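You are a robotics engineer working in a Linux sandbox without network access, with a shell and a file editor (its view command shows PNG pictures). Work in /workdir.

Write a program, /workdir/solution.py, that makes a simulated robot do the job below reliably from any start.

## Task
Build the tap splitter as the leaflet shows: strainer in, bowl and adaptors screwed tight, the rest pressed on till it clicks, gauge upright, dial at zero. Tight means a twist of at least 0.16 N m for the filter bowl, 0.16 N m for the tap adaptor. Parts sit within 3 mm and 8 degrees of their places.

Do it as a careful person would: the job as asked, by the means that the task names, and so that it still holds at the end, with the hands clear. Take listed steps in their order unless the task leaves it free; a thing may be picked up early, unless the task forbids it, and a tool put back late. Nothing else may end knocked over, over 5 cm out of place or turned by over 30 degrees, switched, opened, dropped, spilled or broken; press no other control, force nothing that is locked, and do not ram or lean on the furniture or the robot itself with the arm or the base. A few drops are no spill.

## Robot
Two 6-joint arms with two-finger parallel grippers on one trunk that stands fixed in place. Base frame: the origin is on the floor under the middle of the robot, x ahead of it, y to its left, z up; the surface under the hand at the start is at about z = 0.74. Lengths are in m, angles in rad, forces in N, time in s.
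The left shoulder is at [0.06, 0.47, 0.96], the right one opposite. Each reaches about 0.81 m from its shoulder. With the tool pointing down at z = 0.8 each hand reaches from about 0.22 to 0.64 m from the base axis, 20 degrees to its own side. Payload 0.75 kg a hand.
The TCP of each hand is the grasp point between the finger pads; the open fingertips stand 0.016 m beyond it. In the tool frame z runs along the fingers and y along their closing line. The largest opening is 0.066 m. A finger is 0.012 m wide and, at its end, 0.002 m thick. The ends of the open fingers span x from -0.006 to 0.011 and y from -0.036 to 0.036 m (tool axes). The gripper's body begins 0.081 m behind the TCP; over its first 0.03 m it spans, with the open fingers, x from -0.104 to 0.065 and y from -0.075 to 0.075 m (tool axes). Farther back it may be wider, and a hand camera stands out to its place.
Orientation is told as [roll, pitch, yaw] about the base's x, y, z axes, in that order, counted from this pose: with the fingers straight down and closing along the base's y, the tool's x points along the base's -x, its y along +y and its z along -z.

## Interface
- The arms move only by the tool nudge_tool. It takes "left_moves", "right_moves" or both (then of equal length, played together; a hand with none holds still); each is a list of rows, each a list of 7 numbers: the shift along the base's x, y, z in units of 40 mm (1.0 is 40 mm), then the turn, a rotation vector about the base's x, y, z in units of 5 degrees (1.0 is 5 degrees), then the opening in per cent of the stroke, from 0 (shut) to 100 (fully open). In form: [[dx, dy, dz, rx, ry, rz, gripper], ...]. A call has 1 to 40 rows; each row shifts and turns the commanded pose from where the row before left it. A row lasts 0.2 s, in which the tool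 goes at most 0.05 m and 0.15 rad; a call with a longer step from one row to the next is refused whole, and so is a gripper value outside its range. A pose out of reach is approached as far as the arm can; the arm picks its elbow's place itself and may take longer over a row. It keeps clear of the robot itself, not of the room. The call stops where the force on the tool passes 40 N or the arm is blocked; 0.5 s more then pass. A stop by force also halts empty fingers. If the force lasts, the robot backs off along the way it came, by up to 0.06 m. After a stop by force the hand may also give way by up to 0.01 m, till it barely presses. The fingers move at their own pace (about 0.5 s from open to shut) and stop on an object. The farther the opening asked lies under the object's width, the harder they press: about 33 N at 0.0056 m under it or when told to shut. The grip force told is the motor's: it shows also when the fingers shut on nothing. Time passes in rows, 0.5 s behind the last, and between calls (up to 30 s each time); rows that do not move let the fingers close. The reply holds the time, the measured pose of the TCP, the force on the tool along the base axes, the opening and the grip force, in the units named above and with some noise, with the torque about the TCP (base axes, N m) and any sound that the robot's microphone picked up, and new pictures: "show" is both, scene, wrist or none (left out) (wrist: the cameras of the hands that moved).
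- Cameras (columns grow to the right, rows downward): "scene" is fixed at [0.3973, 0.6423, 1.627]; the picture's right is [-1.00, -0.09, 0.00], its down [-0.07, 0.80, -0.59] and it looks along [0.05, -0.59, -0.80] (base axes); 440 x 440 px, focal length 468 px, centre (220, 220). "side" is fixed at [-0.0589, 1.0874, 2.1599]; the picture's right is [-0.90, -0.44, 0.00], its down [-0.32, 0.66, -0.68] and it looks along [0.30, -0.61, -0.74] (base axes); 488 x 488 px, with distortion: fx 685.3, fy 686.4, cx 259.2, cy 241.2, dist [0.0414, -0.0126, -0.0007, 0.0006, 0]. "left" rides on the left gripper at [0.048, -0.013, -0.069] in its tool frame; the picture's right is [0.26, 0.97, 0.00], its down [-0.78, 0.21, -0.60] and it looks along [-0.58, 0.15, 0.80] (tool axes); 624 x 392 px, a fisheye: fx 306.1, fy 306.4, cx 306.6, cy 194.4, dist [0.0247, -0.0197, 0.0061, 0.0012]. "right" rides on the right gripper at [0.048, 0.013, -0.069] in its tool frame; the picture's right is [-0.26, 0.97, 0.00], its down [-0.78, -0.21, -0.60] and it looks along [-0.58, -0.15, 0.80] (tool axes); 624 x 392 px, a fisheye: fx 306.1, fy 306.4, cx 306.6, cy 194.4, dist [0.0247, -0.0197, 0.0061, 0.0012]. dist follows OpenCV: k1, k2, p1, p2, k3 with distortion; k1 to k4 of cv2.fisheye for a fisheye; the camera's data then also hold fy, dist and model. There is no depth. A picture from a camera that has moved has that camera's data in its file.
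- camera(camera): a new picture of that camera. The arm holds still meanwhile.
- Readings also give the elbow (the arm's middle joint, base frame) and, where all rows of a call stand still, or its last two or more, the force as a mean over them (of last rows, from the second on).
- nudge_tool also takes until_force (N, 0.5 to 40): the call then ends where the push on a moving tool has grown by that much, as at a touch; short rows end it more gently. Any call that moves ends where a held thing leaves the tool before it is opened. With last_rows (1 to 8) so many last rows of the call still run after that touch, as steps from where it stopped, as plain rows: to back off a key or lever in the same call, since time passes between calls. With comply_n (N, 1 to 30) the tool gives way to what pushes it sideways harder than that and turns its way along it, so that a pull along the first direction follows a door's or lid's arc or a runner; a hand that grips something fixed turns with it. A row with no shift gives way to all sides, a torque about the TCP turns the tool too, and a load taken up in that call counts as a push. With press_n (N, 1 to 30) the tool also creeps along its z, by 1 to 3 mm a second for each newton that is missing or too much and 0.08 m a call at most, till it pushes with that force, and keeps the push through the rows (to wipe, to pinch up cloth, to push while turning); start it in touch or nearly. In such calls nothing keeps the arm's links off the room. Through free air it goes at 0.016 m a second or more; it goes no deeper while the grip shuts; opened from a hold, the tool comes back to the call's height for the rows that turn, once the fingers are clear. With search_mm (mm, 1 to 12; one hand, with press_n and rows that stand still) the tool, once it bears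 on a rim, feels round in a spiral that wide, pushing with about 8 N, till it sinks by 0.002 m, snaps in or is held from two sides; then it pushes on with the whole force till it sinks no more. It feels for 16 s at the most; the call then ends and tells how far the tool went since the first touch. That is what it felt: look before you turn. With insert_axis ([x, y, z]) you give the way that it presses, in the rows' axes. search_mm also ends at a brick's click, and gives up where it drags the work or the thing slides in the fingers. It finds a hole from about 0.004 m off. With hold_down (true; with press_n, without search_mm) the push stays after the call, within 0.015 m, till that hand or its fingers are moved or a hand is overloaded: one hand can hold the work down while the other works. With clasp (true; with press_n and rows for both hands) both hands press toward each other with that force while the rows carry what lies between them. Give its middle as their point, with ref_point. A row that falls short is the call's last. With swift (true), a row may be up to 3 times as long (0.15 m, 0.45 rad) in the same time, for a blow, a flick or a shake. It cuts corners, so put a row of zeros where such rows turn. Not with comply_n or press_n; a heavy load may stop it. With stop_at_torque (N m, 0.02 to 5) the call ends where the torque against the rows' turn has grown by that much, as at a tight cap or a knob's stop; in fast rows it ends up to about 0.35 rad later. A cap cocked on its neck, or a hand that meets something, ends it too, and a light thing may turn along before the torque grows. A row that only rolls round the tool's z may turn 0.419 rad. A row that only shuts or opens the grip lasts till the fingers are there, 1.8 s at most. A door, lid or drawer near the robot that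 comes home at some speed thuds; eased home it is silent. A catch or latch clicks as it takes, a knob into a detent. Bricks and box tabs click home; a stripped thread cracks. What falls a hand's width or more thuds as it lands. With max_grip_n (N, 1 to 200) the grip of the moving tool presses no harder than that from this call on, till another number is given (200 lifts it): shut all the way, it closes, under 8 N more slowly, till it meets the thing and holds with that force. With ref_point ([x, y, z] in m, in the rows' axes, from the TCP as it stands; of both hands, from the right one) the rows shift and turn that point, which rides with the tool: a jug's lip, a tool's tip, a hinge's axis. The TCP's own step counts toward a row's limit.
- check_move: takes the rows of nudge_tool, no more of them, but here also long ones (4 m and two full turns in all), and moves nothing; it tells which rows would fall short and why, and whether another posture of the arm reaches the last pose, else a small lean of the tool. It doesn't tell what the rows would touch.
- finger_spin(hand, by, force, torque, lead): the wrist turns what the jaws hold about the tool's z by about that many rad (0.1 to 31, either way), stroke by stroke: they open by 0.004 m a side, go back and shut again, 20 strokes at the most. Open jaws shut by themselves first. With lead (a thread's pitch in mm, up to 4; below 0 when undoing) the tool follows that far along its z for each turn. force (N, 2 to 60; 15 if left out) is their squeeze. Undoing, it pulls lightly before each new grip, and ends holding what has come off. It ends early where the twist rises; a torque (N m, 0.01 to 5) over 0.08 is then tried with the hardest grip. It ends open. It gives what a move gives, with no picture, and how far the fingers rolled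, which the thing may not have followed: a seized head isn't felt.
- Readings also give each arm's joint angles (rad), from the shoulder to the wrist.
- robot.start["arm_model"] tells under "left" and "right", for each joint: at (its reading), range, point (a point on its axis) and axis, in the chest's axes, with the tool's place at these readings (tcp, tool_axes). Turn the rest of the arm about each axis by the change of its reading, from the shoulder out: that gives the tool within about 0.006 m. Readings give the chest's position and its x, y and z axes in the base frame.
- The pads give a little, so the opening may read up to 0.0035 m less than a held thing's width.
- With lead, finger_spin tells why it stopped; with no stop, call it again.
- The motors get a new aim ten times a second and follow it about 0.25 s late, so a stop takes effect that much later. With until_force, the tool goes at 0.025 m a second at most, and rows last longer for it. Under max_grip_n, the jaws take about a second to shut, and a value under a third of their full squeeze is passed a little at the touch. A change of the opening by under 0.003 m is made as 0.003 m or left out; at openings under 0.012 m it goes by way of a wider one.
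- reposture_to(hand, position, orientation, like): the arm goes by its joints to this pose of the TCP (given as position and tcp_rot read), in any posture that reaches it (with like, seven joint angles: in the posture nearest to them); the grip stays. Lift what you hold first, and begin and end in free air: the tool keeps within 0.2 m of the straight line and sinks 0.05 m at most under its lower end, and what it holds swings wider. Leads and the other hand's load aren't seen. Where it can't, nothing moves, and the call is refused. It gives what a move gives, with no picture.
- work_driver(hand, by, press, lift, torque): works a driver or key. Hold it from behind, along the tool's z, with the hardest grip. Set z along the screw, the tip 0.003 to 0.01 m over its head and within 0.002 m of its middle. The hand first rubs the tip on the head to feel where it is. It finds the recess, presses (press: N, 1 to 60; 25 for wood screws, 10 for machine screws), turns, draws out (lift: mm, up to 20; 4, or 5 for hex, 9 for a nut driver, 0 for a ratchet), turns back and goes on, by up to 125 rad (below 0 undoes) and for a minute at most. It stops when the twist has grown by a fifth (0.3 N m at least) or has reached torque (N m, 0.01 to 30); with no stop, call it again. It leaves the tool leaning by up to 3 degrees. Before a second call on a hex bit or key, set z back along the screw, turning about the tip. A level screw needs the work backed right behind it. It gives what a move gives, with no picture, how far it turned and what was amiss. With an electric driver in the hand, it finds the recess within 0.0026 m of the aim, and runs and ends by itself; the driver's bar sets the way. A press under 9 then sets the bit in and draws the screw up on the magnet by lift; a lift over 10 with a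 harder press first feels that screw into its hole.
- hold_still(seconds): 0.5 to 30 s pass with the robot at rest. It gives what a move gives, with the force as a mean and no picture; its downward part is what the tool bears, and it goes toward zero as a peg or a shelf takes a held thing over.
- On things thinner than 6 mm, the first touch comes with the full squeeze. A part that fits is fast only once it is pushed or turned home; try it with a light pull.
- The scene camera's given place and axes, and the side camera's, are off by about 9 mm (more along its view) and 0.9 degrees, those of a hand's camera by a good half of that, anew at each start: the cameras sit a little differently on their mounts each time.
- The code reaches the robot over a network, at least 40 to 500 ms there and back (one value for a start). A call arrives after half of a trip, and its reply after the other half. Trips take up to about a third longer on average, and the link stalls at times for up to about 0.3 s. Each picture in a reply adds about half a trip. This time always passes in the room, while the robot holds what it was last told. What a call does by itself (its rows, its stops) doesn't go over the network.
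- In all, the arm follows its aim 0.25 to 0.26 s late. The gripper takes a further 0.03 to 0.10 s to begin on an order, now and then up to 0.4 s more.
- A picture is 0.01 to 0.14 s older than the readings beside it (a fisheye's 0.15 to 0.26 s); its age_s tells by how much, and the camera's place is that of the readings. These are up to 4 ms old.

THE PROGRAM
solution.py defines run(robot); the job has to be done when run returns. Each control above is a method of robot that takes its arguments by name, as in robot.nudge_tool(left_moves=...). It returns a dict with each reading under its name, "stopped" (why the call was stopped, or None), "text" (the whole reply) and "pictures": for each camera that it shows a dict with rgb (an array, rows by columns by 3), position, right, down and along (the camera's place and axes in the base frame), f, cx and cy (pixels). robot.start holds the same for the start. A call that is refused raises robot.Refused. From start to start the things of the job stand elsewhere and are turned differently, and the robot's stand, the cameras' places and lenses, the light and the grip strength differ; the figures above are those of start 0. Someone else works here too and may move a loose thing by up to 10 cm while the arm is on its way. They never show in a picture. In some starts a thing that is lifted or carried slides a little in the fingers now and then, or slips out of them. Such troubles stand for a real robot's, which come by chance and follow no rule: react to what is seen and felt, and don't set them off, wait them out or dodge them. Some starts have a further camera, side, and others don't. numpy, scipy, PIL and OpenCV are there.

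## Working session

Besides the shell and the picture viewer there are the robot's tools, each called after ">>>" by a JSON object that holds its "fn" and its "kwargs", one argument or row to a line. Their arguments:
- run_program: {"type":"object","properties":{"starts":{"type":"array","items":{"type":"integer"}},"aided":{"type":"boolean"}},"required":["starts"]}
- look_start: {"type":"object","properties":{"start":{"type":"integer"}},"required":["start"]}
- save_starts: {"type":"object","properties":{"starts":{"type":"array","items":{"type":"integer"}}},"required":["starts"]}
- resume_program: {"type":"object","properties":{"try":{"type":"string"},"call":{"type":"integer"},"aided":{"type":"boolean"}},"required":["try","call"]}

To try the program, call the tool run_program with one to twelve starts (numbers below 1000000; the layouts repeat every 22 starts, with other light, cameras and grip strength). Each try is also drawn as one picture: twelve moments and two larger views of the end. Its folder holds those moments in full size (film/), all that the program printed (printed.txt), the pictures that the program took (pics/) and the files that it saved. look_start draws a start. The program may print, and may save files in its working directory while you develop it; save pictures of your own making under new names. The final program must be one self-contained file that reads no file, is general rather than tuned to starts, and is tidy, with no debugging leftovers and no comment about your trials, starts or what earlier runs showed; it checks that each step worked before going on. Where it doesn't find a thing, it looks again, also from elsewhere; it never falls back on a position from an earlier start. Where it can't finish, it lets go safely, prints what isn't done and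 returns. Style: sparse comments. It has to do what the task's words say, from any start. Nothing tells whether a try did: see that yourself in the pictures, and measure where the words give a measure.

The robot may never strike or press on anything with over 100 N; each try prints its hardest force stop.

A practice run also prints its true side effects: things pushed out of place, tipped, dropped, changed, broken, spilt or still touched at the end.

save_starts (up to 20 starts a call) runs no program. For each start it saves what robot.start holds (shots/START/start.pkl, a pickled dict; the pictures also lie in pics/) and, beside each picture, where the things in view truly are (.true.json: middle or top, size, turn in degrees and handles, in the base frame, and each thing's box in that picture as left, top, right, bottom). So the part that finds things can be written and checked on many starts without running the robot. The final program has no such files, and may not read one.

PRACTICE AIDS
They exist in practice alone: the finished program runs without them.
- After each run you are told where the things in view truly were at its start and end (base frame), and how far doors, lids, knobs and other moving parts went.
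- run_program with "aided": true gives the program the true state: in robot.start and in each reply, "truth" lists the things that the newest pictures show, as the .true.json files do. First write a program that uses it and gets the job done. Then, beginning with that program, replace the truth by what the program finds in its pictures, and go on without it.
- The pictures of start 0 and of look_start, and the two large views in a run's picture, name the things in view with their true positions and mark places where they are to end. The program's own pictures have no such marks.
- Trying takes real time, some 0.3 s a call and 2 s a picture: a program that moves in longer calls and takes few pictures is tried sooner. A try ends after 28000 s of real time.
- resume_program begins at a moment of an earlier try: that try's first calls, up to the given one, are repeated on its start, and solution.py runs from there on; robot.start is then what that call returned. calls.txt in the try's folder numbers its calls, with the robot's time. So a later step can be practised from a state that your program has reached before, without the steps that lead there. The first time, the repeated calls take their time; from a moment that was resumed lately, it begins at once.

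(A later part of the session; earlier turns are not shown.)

```bash
cd /workdir; cat src/e_vision.py src/f_bench.py src/g_parts.py
```

```text
# ---------------------------------------------------------------- pictures

# Per colour: mean and spread of red-green, green-blue and log brightness, in hundredths, relative to the table top.
TINTS = np.array([
    (0, 0, 0, 1e-3, 1e-3, 1e-3), (0, 0, -12, 1.3, 1.5, 32), (-16, 6, -72, 4, 3, 40), (6, 17, -70, 5.5, 3.5, 48),
    (-2, -4, -120, 2.5, 2.5, 35), (-3, -6, -75, 2, 2, 42), (-2, -5, -67, 1.6, 1.8, 32), (-2, -4, 5, 1.6, 1.8, 28),
    (27, -1, -72, 6, 3, 38), (20, 12, -48, 3.5, 3.5, 34), (-9, -23, -60, 3, 4, 38), (-22, 11, -68, 5, 3, 30),
    (2, 23, -40, 2.5, 3.8, 34), (-4.5, -6, -25, 1.9, 2.1, 24), (-1, -2, -50, 1.8, 2, 25), (-1, -3, -130, 3, 3, 34),
    (-1.5, -3.5, -10, 1.6, 1.8, 35), (-10, 2, -50, 6, 4, 30)], np.float32) / 100
STRAY = 0.04


def tint(rgb):
    total = rgb.sum(-1) + 0.15
    return np.stack([(rgb[..., 0] - rgb[..., 1]) / total, (rgb[..., 1] - rgb[..., 2]) / total,
                     np.log(np.maximum(total, 0.1) / 3.15)], -1)


def likeness(tints, colours):
    """How well tints fit these colours, which fade in the shade."""
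    model = TINTS[colours]
    shade = tints[..., 2:] - model[..., 2:3]
    hue = (tints[..., :2] - model[..., :2] * np.clip(1 + 0.7 * shade, 0.3, 1)) / model[..., 3:5]
    return np.exp(-0.5 * ((hue ** 2).sum(-1) + (shade[..., 0] / model[..., 5]) ** 2))


class Picture:
    """What a hand's fisheye camera saw, with colours relative to the table top's."""

    def __init__(self, shot, arm):
        self.arm, self.joints, self.fingers = arm, arm.joints, finger_shape(arm.opening)
        self.focal, self.centre = np.array([shot['f'], shot['fy']]), np.array([shot['cx'], shot['cy']])
        self.angles = np.linspace(0, 1.3, 400)
        self.radii = self.angles * np.polyval([*shot['dist'][::-1], 1], self.angles ** 2)
        rgb = cv2.GaussianBlur(shot['rgb'].astype(np.float32), (0, 0), 0.6)
        self.size, some = np.array(rgb.shape[1::-1]), rgb[::3, ::3].reshape(-1, 3)
        if arm.table_colour is None:
            arm.table_colour = np.median(some[some.sum(1) > np.percentile(some.sum(1), 65)], 0)
        for _ in range(3):
            plain = likeness(tint(some / arm.table_colour), TOP) > 0.4
            if plain.mean() > 0.1:
                arm.table_colour = np.median(some[plain], 0)
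        self.rgb = rgb / arm.table_colour
        self.tints = tint(self.rgb)
        self.refresh()

    def refresh(self):
        self.tool = self.arm.tool(self.joints)
        self.pose = self.tool @ self.arm.mount
        self.eye = self.pose[:3, 3]

    def project(self, points):
        """Pixels of points, and which of them lie in the picture."""
        p = (points - self.eye) @ self.pose[:3, :3]
        out = np.hypot(p[..., 0], p[..., 1]) + 1e-12
        off = np.arctan2(out, p[..., 2])
        pixels = p[..., :2] * (np.interp(off, self.angles, self.radii) / out)[..., None] * self.focal + self.centre
        return pixels, (off < 1.07) & ((pixels > 3) & (pixels < self.size - 4)).all(-1)

    def rays(self, pixels):
        p = (pixels - self.centre) / self.focal
        off = np.interp(norm(p, axis=-1), self.radii, self.angles)
        return np.concatenate([unit(p) * np.sin(off)[..., None], np.cos(off)[..., None]], -1) @ self.pose[:3, :3].T

    def edges(self, shape, at, scene, reach):
        """For each visible edge point of the shape: how it moves with the pose, and where edges lie across it."""
        points, tangents = shape.outline(apply(inv(at), self.eye))
        points, tangents = apply(at, points), tangents @ at[:3, :3].T
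        pixels, inside = self.project(points)
        distance = norm(points - self.eye, axis=1)
        inside &= (distance > 0.02) & (norm(np.cross(tangents, points - self.eye), axis=1) > 0.25 * distance)
        scene = [(shape, at), *scene] + ([] if shape is self.fingers else [(self.fingers, self.tool)])
        inside[inside] = cast(scene, self.eye, unit(points[inside] - self.eye))[0] > distance[inside] - 0.6 * MM
        points, pixels = points[inside], pixels[inside]
        along = unit(self.project(points + 1e-4 * tangents[inside])[0] - pixels)
        across = along[:, ::-1] * [1, -1]
        depth, colours, owners = cast(scene, self.eye, self.rays(np.r_[pixels - 1.5 * across, pixels + 1.5 * across]))
        hidden = (owners > 0) & (depth < np.tile(distance[inside], 2) - 3 * MM)
        keep = ~hidden.reshape(2, -1).any(0) & (owners == 0).reshape(2, -1).any(0)
        if not keep.any():
            return np.zeros((0, 6)), *np.zeros((2, 0, 4 * reach + 1)), np.zeros(0, bool)
        points, pixels, along, across = points[keep], pixels[keep], along[keep], across[keep]
        first, second = colours.reshape(2, -1)[:, keep, None]
        offsets = np.arange(-reach - 2, reach + 2.1, 0.5)
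        line = pixels[:, None] + offsets[:, None] * across[:, None]
        profile = sum(cv2.remap(self.rgb, (line + k * along[:, None]).astype(np.float32), None, cv2.INTER_CUBIC,
                                borderMode=cv2.BORDER_REPLICATE) for k in (-1, 0, 1)) / 3
        slope = norm(profile[:, 4:-2] - profile[:, 2:-4], axis=2)
        before, here, after = slope[:, :-2], slope[:, 1:-1], slope[:, 2:]
        peak = (here > before) & (here >= after)
        places = offsets[4:-4] + np.where(peak, (before - after) / np.minimum(before - 2 * here + after, -1e-6) / 4, 0)
        a, b = likeness(tint(profile), first) + STRAY, likeness(tint(profile), second) + STRAY
        strong = (first != second)[:, 0]
        sides = np.where(strong[:, None], (a / (a + b))[:, :-8] * (b / (a + b))[:, 8:], 0.4 * (a[:, :-8] * a[:, 8:]) ** 0.25)
        weights = peak * here ** 3 / (here ** 2 + 0.07 ** 2) * sides
        weights *= (weights / (weights.max(1, keepdims=True) + 1e-9)) ** 0.5 / (here + 1e-9)
        gain = np.stack([((self.project(points + 1e-5 * e)[0] - pixels) * across).sum(1) / 1e-5 for e in np.eye(3)], 1)
        return np.c_[gain, np.cross(points - at[:3, 3], gain)], places, weights, strong

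    def backdrop(self, scene):
        """For every second pixel: how far the known scene is, and how well it explains the colour."""
        pixels = np.stack(np.meshgrid(*[np.arange(0, n, 2) for n in self.size]), -1)
        depth, colours, _ = cast([(self.fingers, self.tool), *scene], self.eye, self.rays(pixels).reshape(-1, 3))
        colours = colours.reshape(pixels.shape[:2])
        explained = np.maximum.reduce([likeness(self.tints[::2, ::2], np.roll(colours, k, (0, 1)))
                                       for k in ((0, 0), (0, 1), (0, -1), (1, 0), (-1, 0))])
        return ndimage.minimum_filter(depth.reshape(colours.shape), 3), explained

    def votes(self, points, colours, backdrop, slack=0.006):
        """How much the pixel of each point speaks for its colour (0 to 1), and whether it can be seen."""
        pixels, seen = self.project(points)
        u, v = np.moveaxis(np.where(seen[..., None], pixels + 0.5, 0).astype(int), -1, 0)
        like = likeness(self.tints[v, u], colours)
        seen &= norm(points - self.eye, axis=-1) < backdrop[0][v // 2, u // 2] + slack
        return like / (like + backdrop[1][v // 2, u // 2] + STRAY) * seen, seen

    def evidence(self, shape, at, backdrop, shifts=np.zeros((1, 3)), grid=36):
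        """For each shift of the shape: the area that speaks for it and the area in sight, in square metres."""
        middle = apply(at, shape.middle)
        side = unit(np.cross(middle - self.eye, [0.3, 0.9, 0.1]))
        steps = np.linspace(-1, 1, grid) * shape.radius
        rays = unit(middle - self.eye + steps[:, None, None] * side + steps[:, None] * np.cross(unit(middle - self.eye), side))
        depth, colours, _ = cast([(shape, at)], self.eye, rays.reshape(-1, 3))
        hit = depth < np.inf
        points = self.eye + rays.reshape(-1, 3)[hit] * depth[hit, None]
        votes, seen = self.votes(points + shifts[:, None], colours[hit], backdrop)
        return np.array([votes.sum(1), seen.sum(1)]) * (steps[1] - steps[0]) ** 2


def fit(shape, at, pictures, scene, spread, reaches=(8, 4, 2, 2), axes=np.eye(3), prior=None):
    """Moves a shape onto the pictures' edges. Gives its pose, the information on it and the share of edges met."""
    prior, frame = at if prior is None else prior, np.kron(np.eye(2), axes)
    stiffness = frame @ np.diag(1 / np.square(spread)) @ frame.T
    for reach in reaches:
        gain, places, weights, strong = map(np.concatenate, zip(*[p.edges(shape, at, scene, reach) for p in pictures]))
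        step, pull = np.zeros(6), stiffness @ between(at, prior)
        for sigma in np.geomspace(reach / 2, max(0.5, reach / 5), 6):
            near = weights * np.exp(-0.5 * ((places - (gain @ step)[:, None]) / sigma) ** 2)
            total = near.sum(1)
            met = total / (total + 0.06)
            weighted = gain.T * met * np.where(strong, 1, 0.4) / (4 * sigma ** 2)
            information = weighted @ gain
            step = np.linalg.solve(information + stiffness, pull + weighted @ ((near * places).sum(1) / (total + 1e-9)))
        at = moved(at, step)
    return at, information, met[strong].sum() / (strong.sum() + 10)


def sweep(shape, poses, shifts, pictures, backdrops, grid):
    """The given poses, each with the shift at which the colours fit it best; the best first."""
    found = []
    for at in poses:
        support, area = sum(p.evidence(shape, at, b, shifts, grid) for p, b in zip(pictures, backdrops))
        score = support - 0.4 * area
        found.append((score.max(), shifted(at, shifts[score.argmax()])))
    return [at for _, at in sorted(found, key=lambda f: -f[0])]


def scan(shape, poses, pictures, backdrops, span, count, grid=18):
    steps = np.linspace(-span, span, count)
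    return sweep(shape, poses, np.array([(x, y, 0) for x in steps for y in steps]), pictures, backdrops, grid)


# ---------------------------------------------------------------- what is where

# Tool places (x, y, z, yaw, pitch) of the left hand for a survey of its side; the right hand mirrors them.
SURVEY = [(0.61, 0.44, 1.04, -200, 40), (0.31, 0.21, 0.98, -10, 20), (0.46, 0.17, 0.94, -100, 20),
          (0.47, 0.16, 0.96, -140, -30), (0.48, 0.12, 0.99, -180, 40), (0.42, 0.55, 1.02, -100, 10),
          (0.4, 0.47, 0.98, -120, 40)]
PARKED = np.array([0.25, -0.3, 1.9, 0, 1.5, 0.6])
ERRORS = np.r_[[0.015] * 3, 0.01, 0.01, 0.001, [0.025] * 6, [0.006] * 3, [0.01] * 3]
GROUND = (TABLETOP, pose((0, 0, TABLE)))


def mirrored(q, arm):
    return q * [arm.side, 1, 1, arm.side, 1, arm.side]


def lookout(arm, x, y, z, yaw, pitch):
    return backward(inv(arm.shoulder) @ pose((x, y * arm.side, z), rot(Z * arm.side * yaw * DEG) @ rot(Y * pitch * DEG) @ DOWN))


class Bench:
    """The table with the board and the parts on it, as the hand cameras see it."""

    def __init__(self, robot):
        self.robot = robot
        self.arms = [Arm(robot, hand) for hand in ('left', 'right')]
        self.sightings, self.errors, self.board = [], np.zeros(39), None

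    def shoot(self, arm):
        return Picture(self.robot.camera(camera=arm.hand)['pictures'][arm.hand], arm)

    def sight(self, picture, at, information, of_board):
        """Notes where the camera is as seen from the board or from the fingers."""
        lever = np.eye(6)
        lever[:3, 3:] = np.cross(np.eye(3), at[:3, 3] - picture.eye).T
        frame = np.kron(np.eye(2), at[:3, :3])
        doubt = inv(frame.T @ lever.T @ information @ lever @ frame + np.eye(6))
        doubt += np.diag(np.repeat([3e-4, 1.5e-3] if of_board else [1.5e-4, 1.5e-3], 3) ** 2)
        self.sightings.append((picture.arm, of_board, picture.joints, inv(at) @ picture.pose, np.linalg.cholesky(inv(doubt)).T))

    def calibrate(self):
        """Finds the errors of the arms' stands, joints and cameras, and the board's place, from all sightings."""
        def misfit(x):
            self.board = pose((*x[36:38], TABLE), rot(Z * x[38]))
            rest = [x[:36] / np.tile(ERRORS, 2), (x[36:] - self.errors[36:]) * 0.01]
            for arm, errors in zip(self.arms, (x[:18], x[18:36])):
                arm.correct(errors)
                own = [s[1:] for s in self.sightings if s[0] is arm]
                if own:
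                    of_board, joints, seen, weight = map(np.array, zip(*own))
                    camera = np.where(of_board[:, None, None], inv(self.board) @ arm.tool(joints), np.eye(4)) @ arm.mount
                    miss = np.einsum('nij,nj->ni', weight, between(seen, camera))
                    rest.append((miss / (1 + (miss ** 2).sum(1, keepdims=True) / 100) ** 0.25).ravel())
            return np.concatenate(rest)
        self.errors = least_squares(misfit, self.errors, x_scale=0.01, xtol=1e-4, ftol=1e-4, max_nfev=12).x
        misfit(self.errors)

    def sight_fingers(self, picture):
        picture.refresh()
        at, information, met = fit(picture.fingers, picture.tool, [picture], [], [0.008] * 3 + [0.015] * 3, (40, 25, 12, 6, 3, 2))
        if met > 0.5:
            self.sight(picture, at, information, False)
            self.calibrate()

    def sight_board(self, picture, scene=(GROUND,), span=0.0):
        """Fits the board to the picture, after a search over the span, and calibrates with it if it fits well."""
        picture.refresh()
        at, reaches = self.board, (6, 3, 2)
        if span:
            backdrops, reaches = [picture.backdrop(scene)], (16, 10, 6, 3, 2)
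            turns = range(-180, 180, 10) if span > 0.1 else (-6, -3, 0, 3, 6)
            at = scan(BOARD, [moved(at, np.r_[0, 0, 0, Z * a * DEG]) for a in turns], [picture], backdrops, span, 19, 30)[0]
            at = scan(BOARD, [moved(at, np.r_[0, 0, 0, Z * a * DEG]) for a in range(-6, 7, 2)], [picture], backdrops, span / 8, 7, 40)[0]
        at, information, met = fit(BOARD, at, [picture], scene, [0.03] * 3 + [0.06] * 3, reaches)
        if met > 0.58:
            self.sight(picture, at, information, True)
            self.calibrate()
        return met > 0.58

    def survey(self):
        """Takes pictures of both sides of the table and calibrates the arms on the board."""
        self.errors[36] = 0.5
        for arm in self.arms:
            self.sight_fingers(Picture(self.robot.start['pictures'][arm.hand], arm))
            arm.begin(mirrored(PARKED, arm))
            arm.grip = 35
            arm.follow([arm.planned] * 4)
            self.sight_fingers(self.shoot(arm))
            arm.grip = 100
        pictures = []
        for arm in self.arms:
            for view in SURVEY:
                arm.follow([lookout(arm, *view)] * 3)
                pictures.append(self.shoot(arm))
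            arm.follow([mirrored(PARKED, arm)])
        waiting = pictures[1:] + pictures[:1]
        for span in (0.2, 0.06):
            for picture in list(waiting):
                known = sum(s[1] for s in self.sightings if s[0] is picture.arm)
                if self.sight_board(picture, span=span if not any(s[1] for s in self.sightings) else 0.06 if known < 4 else 0.02):
                    waiting.remove(picture)
        for picture in pictures:
            picture.refresh()
        return pictures


COUNTS = dict(strainer=1, bowl=1, adaptor=3, handle=3, dial=1, gauge=1, connector=1, sprinkler=1, nozzle=1)
# Telling colours of each kind, with their heights over the table.
SIGNS = dict(strainer=[(RED, 48), (RED, 10)], bowl=[(GLASS, 25)], adaptor=[(GREY, 16)], handle=[(RED, 12)],
             dial=[(ORANGE, 14)], gauge=[(WHITE, 30), (BRASS, 22)], connector=[(LIME, 16)], sprinkler=[(BLUE, 30)],
             nozzle=[(ORANGE, 18)])
KEYED = dict(handle=np.pi, dial=2 * np.pi, gauge=2 * np.pi)
ON_TABLE, ON_BOARD = [0.01, 0.01, 6e-4, 2e-3, 2e-3, 0.5], [0.01, 0.01, 0.005, 0.15, 0.15, 0.5]


def rests(kind):
    """The poses in which a part can lie on the table, with its middle over the origin."""
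    shape, tilts = SHAPES[kind], np.arange(-1, 182) * DEG
    heights = -((shape.corners - shape.middle) @ spin(0, tilts)[:, 2, :3].T).min(0)
    stable = [i for i in range(1, 182) if heights[i] <= heights[max(i - 15, 0):i + 16].min()]
    return [pose((0, 0, TABLE + heights[i])) @ spin(0, tilts[i]) @ pose(-shape.middle) for i in stable]


RESTS = {kind: rests(kind)[:2] if kind == 'strainer' else rests(kind) for kind in SHAPES}


class Part:
    def __init__(self, kind, at, score):
        self.kind, self.shape, self.pose, self.score, self.mounted = kind, SHAPES[kind], at, score, False

    @property
    def middle(self):
        return apply(self.pose, self.shape.middle)


def judge(shape, at, pictures, backdrops):
    """The share of the shape's visible area whose colours speak for it."""
    support, area = sum(p.evidence(shape, at, b) for p, b in zip(pictures, backdrops))[:, 0]
    return support / (area + 0.5 * shape.radius ** 2)


def needle_turned(at, pictures):
    """An upright gauge's pose, turned so that its needle lies where the pictures show red."""
    turns = np.arange(0, 360, 3) * DEG
    spokes = spin(2, turns + 225 * DEG)[:, None, :3, 0] * np.arange(4, 13)[:, None] * MM + Z * 30 * MM
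    red = 0
    for picture in pictures:
        pixels, seen = picture.project(apply(at, spokes))
        rgb = cv2.remap(picture.rgb, pixels.astype(np.float32), None, cv2.INTER_LINEAR)
        red = red + (np.clip(rgb[..., 0] - rgb[..., 1] + 0.04, 0, 0.2) * seen).sum(1)
    return at @ spin(2, turns[ndimage.gaussian_filter1d(red, 2, mode='wrap').argmax()])


def refit(kind, at, pictures, backdrops, scene, reaches):
    """A lying part fitted to the pictures, with its score."""
    shape = SHAPES[kind]
    spread = ON_TABLE if apply(at, shape.corners)[:, 2].min() < TABLE + 0.008 else ON_BOARD
    at, _, met = fit(shape, at, pictures, scene, spread, reaches)
    if kind == 'gauge' and at[2, 2] > 0.99:
        at, _, met = fit(shape, needle_turned(at, pictures), pictures, scene, spread[:5] + [0.03], (2, 2))
    return Part(kind, at, judge(shape, at, pictures, backdrops) * met ** 0.5)


def examine(kind, spot, pictures, backdrops, scene):
    """The part of this kind that best explains what the pictures show at a spot of the table."""
    shape, poses = SHAPES[kind], []
    for rest in RESTS[kind]:
        period = KEYED.get(kind, 0) if abs(rest[2, 2]) > 0.99 else 2 * np.pi
        poses += [pose(spot - Z * TABLE) @ spin(2, a) @ rest for a in np.arange(0, period + 1e-3 * (not period), 22.5 * DEG)]
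    return max((refit(kind, at, pictures, backdrops, scene, (5, 3, 2))
                for at in scan(shape, poses, pictures, backdrops, 0.018, 10)[:3]), key=lambda p: p.score)


def search(wanted, pictures, scene):
    """Parts of the wanted kinds (with repeats) that the pictures show on the scene's first two things, the table and the board."""
    backdrops = [p.backdrop(scene) for p in pictures]
    grid = np.stack(np.meshgrid(np.arange(0.18, 0.86, 0.004), np.arange(-0.72, 0.72, 0.004), TABLE, indexing='ij'), -1)[:, :, 0]
    sky = np.array([0.5, 0, 100])
    rays = unit(grid.reshape(-1, 3) - sky)
    grid[..., 2] = ndimage.percentile_filter((sky[2] + rays[:, 2] * cast(scene[:2], sky, rays)[0]).reshape(grid.shape[:2]), 30, 9)
    candidates = []
    for kind in sorted(set(wanted)):
        heat = 0
        for colour, height in SIGNS[kind]:
            votes, seen = map(np.array, zip(*[p.votes(grid + Z * height * MM, colour, b) for p, b in zip(pictures, backdrops)]))
            share = votes.sum(0) / (seen.sum(0) + 1)
            heat = np.maximum(heat, ndimage.gaussian_filter(share, 1.3) - ndimage.gaussian_filter(share, 8))
        peaks = np.argwhere((heat == ndimage.maximum_filter(heat, 11)) & (heat > 0.1))
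        for i, j in sorted(peaks, key=lambda p: -heat[tuple(p)])[:wanted.count(kind) + (6 if kind == 'strainer' else 3)]:
            views = seen[:, max(i - 3, 0):i + 4, max(j - 3, 0):j + 4].mean((1, 2)) ** 2 / [norm(p.eye - grid[i, j]) for p in pictures]
            chosen = [k for k in np.argsort(-views)[:3] if views[k] > 0]
            if chosen:
                candidates.append(examine(kind, grid[i, j], [pictures[k] for k in chosen], [backdrops[k] for k in chosen], scene))
    found = []
    for part in sorted(candidates, key=lambda p: -p.score):
        if (part.score > 0.25 and sum(p.kind == part.kind for p in found) < wanted.count(part.kind)
                and all(norm(p.middle - part.middle) > 0.025 for p in found)):
            found.append(part)
    search.candidates = candidates  # dbg
    return found
```

```bash
cd /workdir; cat src/h_plan.py
```

```text
# ---------------------------------------------------------------- grasps and routes

# Heights and widths (mm) at which each kind can be gripped.
GRIPS = dict(strainer=[(44, 19.4), (33, 19)], bowl=[(44, 42), (30, 42)], adaptor=[(9, 32.8)], handle=[(10.5, 17.8)],
             dial=[(10, 41.8)], gauge=[(22.5, 44.2)], connector=[(37, 27.6), (15, 29.8)], sprinkler=[(45, 46.2), (16, 29.8)],
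             nozzle=[(40, 26), (15, 29.8)])
PAD = np.array([3.6, 0, 8]) * MM
SLACK, APPROACH, WALL = 0.016, 0.05, 0.85
SPOTS = ([(0.33, y) for y in (0, 0.07, -0.07, 0.16, -0.16, 0.26, -0.26)]
         + [(x, s * y) for s in (1, -1) for x, y in ((0.34, 0.37), (0.43, 0.33), (0.44, 0.45), (0.53, 0.4), (0.52, 0.53))])


@functools.lru_cache()
def grasps(kind):
    """Tool poses in a part's axes, in groups that its symmetry makes alike, and the width that each group grips.

    Each comes with an eased pose, for standing the part up from a tilt that it will right by itself."""
    shape, period = SHAPES[kind], KEYED.get(kind)
    alike = spin(2, np.arange(0, 2 * np.pi - 1e-6, period or 15 * DEG))
    found = []
    for (height, width), turn in itertools.product(GRIPS[kind], np.arange(0, period or 0.1, 15 * DEG)):
        if kind == 'handle' and abs(turn - np.pi / 2) < 0.01:
            width = 43.6
        elif kind == 'handle' and 0.6 < turn < np.pi - 0.6:
            continue
        for pitch in np.arange(-135, 136, 7.5) * DEG:
            ease = np.sign(pitch) * np.clip(abs(pitch) - 40 * DEG, 0, (6 if shape.middle[2] > 0.022 else 18) * DEG)
            grasp, eased = (spin(2, turn) @ pose(Z * (height * MM + rise)) @ spin(1, a) @ pose(r=DOWN) @ pose(-PAD)
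                            for a, rise in ((pitch, 0), (pitch - ease, 0.014 * np.sin(abs(ease)))))
            if shape.distance(apply(grasp, np.r_[finger_points(width * MM), BODY]), 0.01).min() > -1.2 * MM:
                found.append((alike @ grasp, alike @ eased, width * MM))
    return [np.array(column) for column in zip(*found)]


def forearm(arm, q):
    elbow = arm.base @ spin(2, q[:, 0]) @ spin(1, q[:, 1]) @ pose((0.06, 0, 0.3)) @ spin(1, q[:, 2])
    return elbow[:, None, :3, 3] + np.linspace(0.06, 0.3, 7)[:, None] * elbow[:, None, :3, 2]


def clearance(arm, q, opening, scene, load=None, within=0.03):
    """For rows of joint angles: how near the arm comes to the table or to anything else in the scene."""
    q = np.reshape(q, (-1, 6))
    tools, fingers = arm.tool(q), finger_points(opening)
    own = np.concatenate([fingers, BODY * [1, -arm.side, 1]] + ([] if load is None else [apply(load[1], load[0].corners[::2])]))
    points = np.concatenate([np.einsum('nij,mj->nmi', tools[:, :3, :3], own) + tools[:, None, :3, 3], forearm(arm, q)], 1)
    padding = np.zeros(points.shape[1])
    padding[len(fingers):len(fingers) + len(BODY)], padding[len(own):] = 0.002, 0.04
    gaps = np.minimum(points[..., 2] - TABLE + 0.003, WALL - points[..., 0])
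    for shape, at in scene:
        gaps = np.minimum(gaps, shape.distance(apply(inv(at), points.reshape(-1, 3)), within + 0.04).reshape(gaps.shape))
    return np.minimum((gaps - padding).min(1), within)


def route(arm, goal, scene, load=None):
    """Joint angles to pass on the way to the goal, with as little lift as keeps the arm well clear."""
    start, opening = arm.planned, max(arm.opening, arm.grip / 100 * STROKE)
    lifts = [np.array([0, -a, b, 0, a - b, 0]) for a, b in ((0.08, 0), (0.16, 0), (0.3, 0.1), (0.5, 0.3), (0.7, 0.45))]
    ways = ([[goal]] + [[start + lift, goal + lift, goal] for lift in lifts]
            + [[start + lifts[2], mirrored(PARKED, arm), goal + lifts[2], goal]])
    ends = clearance(arm, [start, goal], opening, scene, load)
    best = (-np.inf, None)
    for way in ways:
        way = [np.clip(q, LOWEST, HIGHEST) for q in way[:-1]] + [goal]
        path = np.concatenate([np.linspace(a, b, int(abs(b - a).max() / 0.06) + 3) for a, b in zip([start] + way, way)])
        places = arm.tool(path)[:, :3, 3]
        needed = np.minimum(0.025, np.minimum(ends[0] + 0.2 * norm(places - places[0], axis=1),
                                              ends[1] + 0.2 * norm(places - places[-1], axis=1)))
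        spare = (clearance(arm, path, opening, scene, load) - needed).min()
        if spare > -0.003:
            return way
        best = max(best, (spare, way), key=lambda b: b[0])
    return best[1]


def straight(arm, start, goal, step=0.012):
    move = between(start, goal)
    count = int(max(norm(move[:3]) / step, norm(move[3:]) / 0.12)) + 1
    return list(arm.solve(np.array([moved(start, move * (k + 1) / count) for k in range(count)])))


def withdrawn(tool, distance=APPROACH):
    """The tool drawn back from a grasp, between straight up and along its fingers."""
    return shifted(tool, distance * unit(Z - tool[:3, 2]))


Move = collections.namedtuple('Move', 'arm grasp tool place width final')
SCREWED = dict(bowl=2.7 * MM, adaptor=3.1 * MM)


def free_spots(scene):
    points = np.c_[SPOTS, np.full(len(SPOTS), TABLE + 0.01)]
    return points[np.min([shape.distance(apply(inv(at), points), 0.1) for shape, at in scene], 0) > 0.055] * [1, 1, 0]


def strain(q):
    """Grows as the elbow straightens, where its friction reads as a large force."""
    return (0.25 / np.maximum(q[..., 2] - 0.45, 0.01)) ** 2


class Planner:
    """Finds the cheapest chain of grasps and set-downs that brings a part to its seat."""

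    def __init__(self, arms, part, seat, scene, staged):
        self.arms, self.part, self.scene = arms, part, scene
        self.grasps, self.eased, self.widths = grasps(part.kind)
        self.places = np.array([seat, part.pose] + (self.stages() if staged else []))
        self.standing = (self.places[:, 2, 2] > 0.99) & (np.arange(len(self.places)) > 1)
        self.costs = np.stack([self.rough(arm) for arm in arms], 1)
        self.checked = np.isinf(self.costs)

    def stages(self):
        kind, places = self.part.kind, []
        for rest in RESTS[kind]:
            tilt = angle(rest[:3, 2], Z)
            if tilt < 0.1 or 1.2 < tilt < 2.1 and angle(self.part.pose[:3, 2], Z) > 0.5:
                turns = np.arange(0, 2 * np.pi if tilt > 0.1 else KEYED.get(kind, 0.1), 30 * DEG)
                places += [pose(spot) @ spin(2, turn) @ rest for spot in free_spots(self.scene) for turn in turns]
        return places

    def tool(self, place, group, member):
        return self.places[place] @ np.where(self.standing[place, None, None], self.eased[group, member], self.grasps[group, member])

    def rough(self, arm):
        """Costs by place, group of grasps and member, from reach and lean alone."""
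        down, eased = (-np.einsum('pj,gmj->pgm', self.places[:, 2, :3], g[..., :3, 2]) for g in (self.grasps, self.eased))
        down, ease = np.where(self.standing[:, None, None], eased, down), self.standing[:, None, None] * (eased - down)
        sideways = abs(np.einsum('pj,gmj->pgm', self.places[:, 2, :3], self.grasps[..., :3, 1]))
        chosen = np.nonzero((down > np.cos(61 * DEG)) & (sideways < 0.55))
        tools = self.tool(*chosen)
        q = arm.solve(tools)
        room = np.minimum(leeway(q), leeway(arm.solve(pose(Z * APPROACH) @ tools)) + 0.02)
        lean = np.arccos(np.minimum(down[chosen], 1)) / (45 * DEG)
        costs = np.full(down.shape, np.inf)
        costs[chosen] = np.where(room > 0.03, 0.04 / np.maximum(room, 0.03) + 3 * sideways[chosen] + 4 * ease[chosen]
                                 + np.where(chosen[0] == 0, 3 * lean + 8 * lean ** 3 + 2 * strain(q), lean ** 2), np.inf)
        return costs

    def check(self, place, side, groups):
        """Adds the nearness to other things to the costs of the cheapest grasps of these groups at a place."""
        arm, costs = self.arms[side], np.where(self.checked[place, side], np.inf, self.costs[place, side] + groups[:, None])
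        for node in np.argsort(costs, None)[:6]:
            group, member = np.unravel_index(node, costs.shape)
            if costs[group, member] < np.inf:
                tool = self.tool(place, group, member)
                tools = [tool, withdrawn(tool, 0.02), withdrawn(tool)]
                if place == 0 and self.part.kind in SCREWED:
                    tools += [self.places[0] @ spin(2, -a * DEG) @ self.grasps[group, member] for a in (25, 50, 75)]
                q = arm.solve(np.array(tools))
                gap = clearance(arm, q, min(self.widths[group] + SLACK, STROKE), self.scene).min() if leeway(q).min() > 0.01 else 0
                self.costs[place, side, group, member] += (0.004 / gap) ** 2 if gap > 0.002 else np.inf
                self.checked[place, side, group, member] = True

    def solve(self, steps):
        """The cost and the moves of the best chain of at most so many grasps."""
        for _ in range(2000):
            costs = self.costs.min(3)
            holding, lying = [costs[0]], []
            for _ in range(steps - 1):
                lying.append((costs + holding[-1]).min((1, 2)) + 5)
                lying[-1][:2] = np.inf
                holding.append((costs + lying[-1][:, None, None]).min(0))
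            totals = np.array(holding) + costs[1]
            if totals.min() == np.inf:
                break
            left, side, group = np.unravel_index(totals.argmin(), totals.shape)
            moves, place, sure = [], 1, True
            for left in range(left, -1, -1):
                goal = (costs[:, side, group] + lying[left - 1]).argmin() if left else 0
                first, last = self.costs[[place, goal], side, group].argmin(1)
                for here, there, member in ((place, goal, first), (goal, place, last)):
                    if not self.checked[here, side, group, member]:
                        self.check(here, side, costs[there, side] - 10 * (np.arange(len(self.widths)) == group) * MM)
                        sure = False
                moves.append(Move(self.arms[side], self.grasps[group, first], self.tool(goal, group, last), self.places[goal],
                                  self.widths[group], goal == 0))
                if left:
                    place, (side, group) = goal, np.unravel_index((costs[goal] + holding[left - 1]).argmin(), costs.shape[1:])
            if sure:
                return totals.min(), moves
        return np.inf, []


def plan(arms, part, seat, scene):
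    """The cost and the moves that bring the part to its seat."""
    direct = Planner(arms, part, seat, scene, False).solve(1)
    return direct if direct[0] < 8 else Planner(arms, part, seat, scene, True).solve(4)


def pinches(kind):
    """Where fingertips can take a part at all: a point, a closing line (None for any across the axis) and a width."""
    if kind == 'handle':
        return [((0, 0, 13), Y, 17.8), ((16, 0, 15), Y, 5.5), ((-16, 0, 15), Y, 5.5), ((0, 0, 15), X, 43.6)]
    more = dict(bowl=[(8, 43.4)], adaptor=[(34, 15.4)], dial=[(13, 41.8)], gauge=[(25, 44.2)], connector=[(7, 29.8), (64, 17)],
                sprinkler=[(7, 29.8)], nozzle=[(7, 29.8), (55, 21)], strainer=[(6, 19.4)])
    return [((0, 0, height), None, width) for height, width in GRIPS[kind] + more[kind]]


def snatch(arms, part, scene):
    """The cost and the move of the best fingertip grasp on a part that no proper grasp reaches."""
    random, best = np.random.default_rng(0), (np.inf, [])
    for arm, (point, line, width) in itertools.product(arms, pinches(part.kind)):
        turns = Rotation.random(40000, random).as_matrix()
        for spread in (0.08, 0.04, 0):
            tools = pose(apply(part.pose, np.multiply(point, MM))) @ np.tile(np.eye(4), (len(turns), 1, 1))
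            tools[:, :3, :3] = turns
            tools = tools @ pose(-PAD - Z * 0.003)
            closing, q = turns[:, :, 1] @ part.pose[:3, :3], arm.solve(tools)
            skew = np.arcsin(np.minimum(abs(closing[:, 2]) if line is None else norm(np.cross(closing, line), axis=1), 1))
            costs = (4 * (skew / 0.5) ** 2 + 3 * turns[:, 2, 1] ** 2 + (1 + turns[:, 2, 2]) ** 2 + np.minimum(strain(q), 6) / 2
                     + 0.01 / np.maximum(leeway(q), 1e-3))
            some = np.flatnonzero((skew < 36 * DEG) & (turns[:, 2, 2] < -0.3) & (leeway(q) > 0.005))[:250]
            opening = min(width * MM + SLACK, STROKE)
            some = [i for i in some if part.shape.distance(apply(inv(part.pose) @ tools[i], finger_points(opening)), 0.01).min() > 1.2 * MM]
            if not some:
                break
            backs = arm.solve(np.array([withdrawn(tools[i], 0.025) for i in some]))
            gaps = np.minimum(clearance(arm, q[some], opening, scene), clearance(arm, backs, opening, scene))
            costs = costs[some] + 0.008 / np.maximum(gaps, 1e-3) - 1e3 * np.minimum(gaps - 1e-3, 0) + 50 * (leeway(backs) < 0)
            if costs.min() < min(best[0], 17) and gaps[costs.argmin()] > 1.5 * MM:
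                best = costs.min(), [Move(arm, inv(part.pose) @ tools[some[costs.argmin()]], None, None, width * MM, False)]
            turns = Rotation.from_rotvec(random.normal(0, spread, (300, 3))).as_matrix() @ np.resize(turns[some][np.argsort(costs)[:8]], (300, 3, 3))
    return best


def lay_down(arm, part, hold, width, scene):
    """A move that puts the held part on a free spot: upright if the grasp allows, else in another rest or as it hangs."""
    shape, now = part.shape, arm.tool() @ hold
    hanging = pose(r=now[:3, :3]) @ pose(-shape.middle)
    hanging = shifted(hanging, Z * (TABLE + 0.004 - apply(hanging, shape.corners)[:, 2].min()))
    lays = [(hanging, 9)]
    for rest in RESTS[part.kind]:
        rolls = [0] if abs(rest[2, 2]) > 0.99 else np.arange(0, 2 * np.pi, np.pi if part.kind == 'handle' else 30 * DEG)
        lays += [(rest @ spin(2, roll), 2 * angle(rest[:3, 2], Z)) for roll in rolls]
    turns = spin(2, np.arange(0, 360, 20) * DEG)
    places = np.concatenate([pose(spot) @ turns @ lay for lay, _ in lays for spot in free_spots(scene)])
    tools = places @ inv(hold)
    q = arm.solve(tools)
    room = np.minimum(leeway(q), leeway(arm.solve(pose(Z * APPROACH) @ tools)))
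    costs = (np.repeat([cost for _, cost in lays], len(places) // len(lays)) + 4 * (1 + tools[:, 2, 2]) ** 2 + strain(q)
             + 0.04 / np.maximum(room, 1e-4) + 4 * norm(places[:, :2, 3] - now[:2, 3], axis=1))
    for lift, some in itertools.product((0, 0.004, 0.012), np.array_split(np.argsort(costs)[:600], 12)):
        q = arm.solve(pose(Z * lift) @ tools[some])
        good = some[(room[some] > 0.02) & (clearance(arm, q, min(width + SLACK, STROKE), scene) > 0.003)]
        if len(good):
            return Move(arm, inv(hold), shifted(tools[good[0]], Z * lift), places[good[0]], width, False)
    raise Mishap('there is no place to put the %s down' % part.kind)
```

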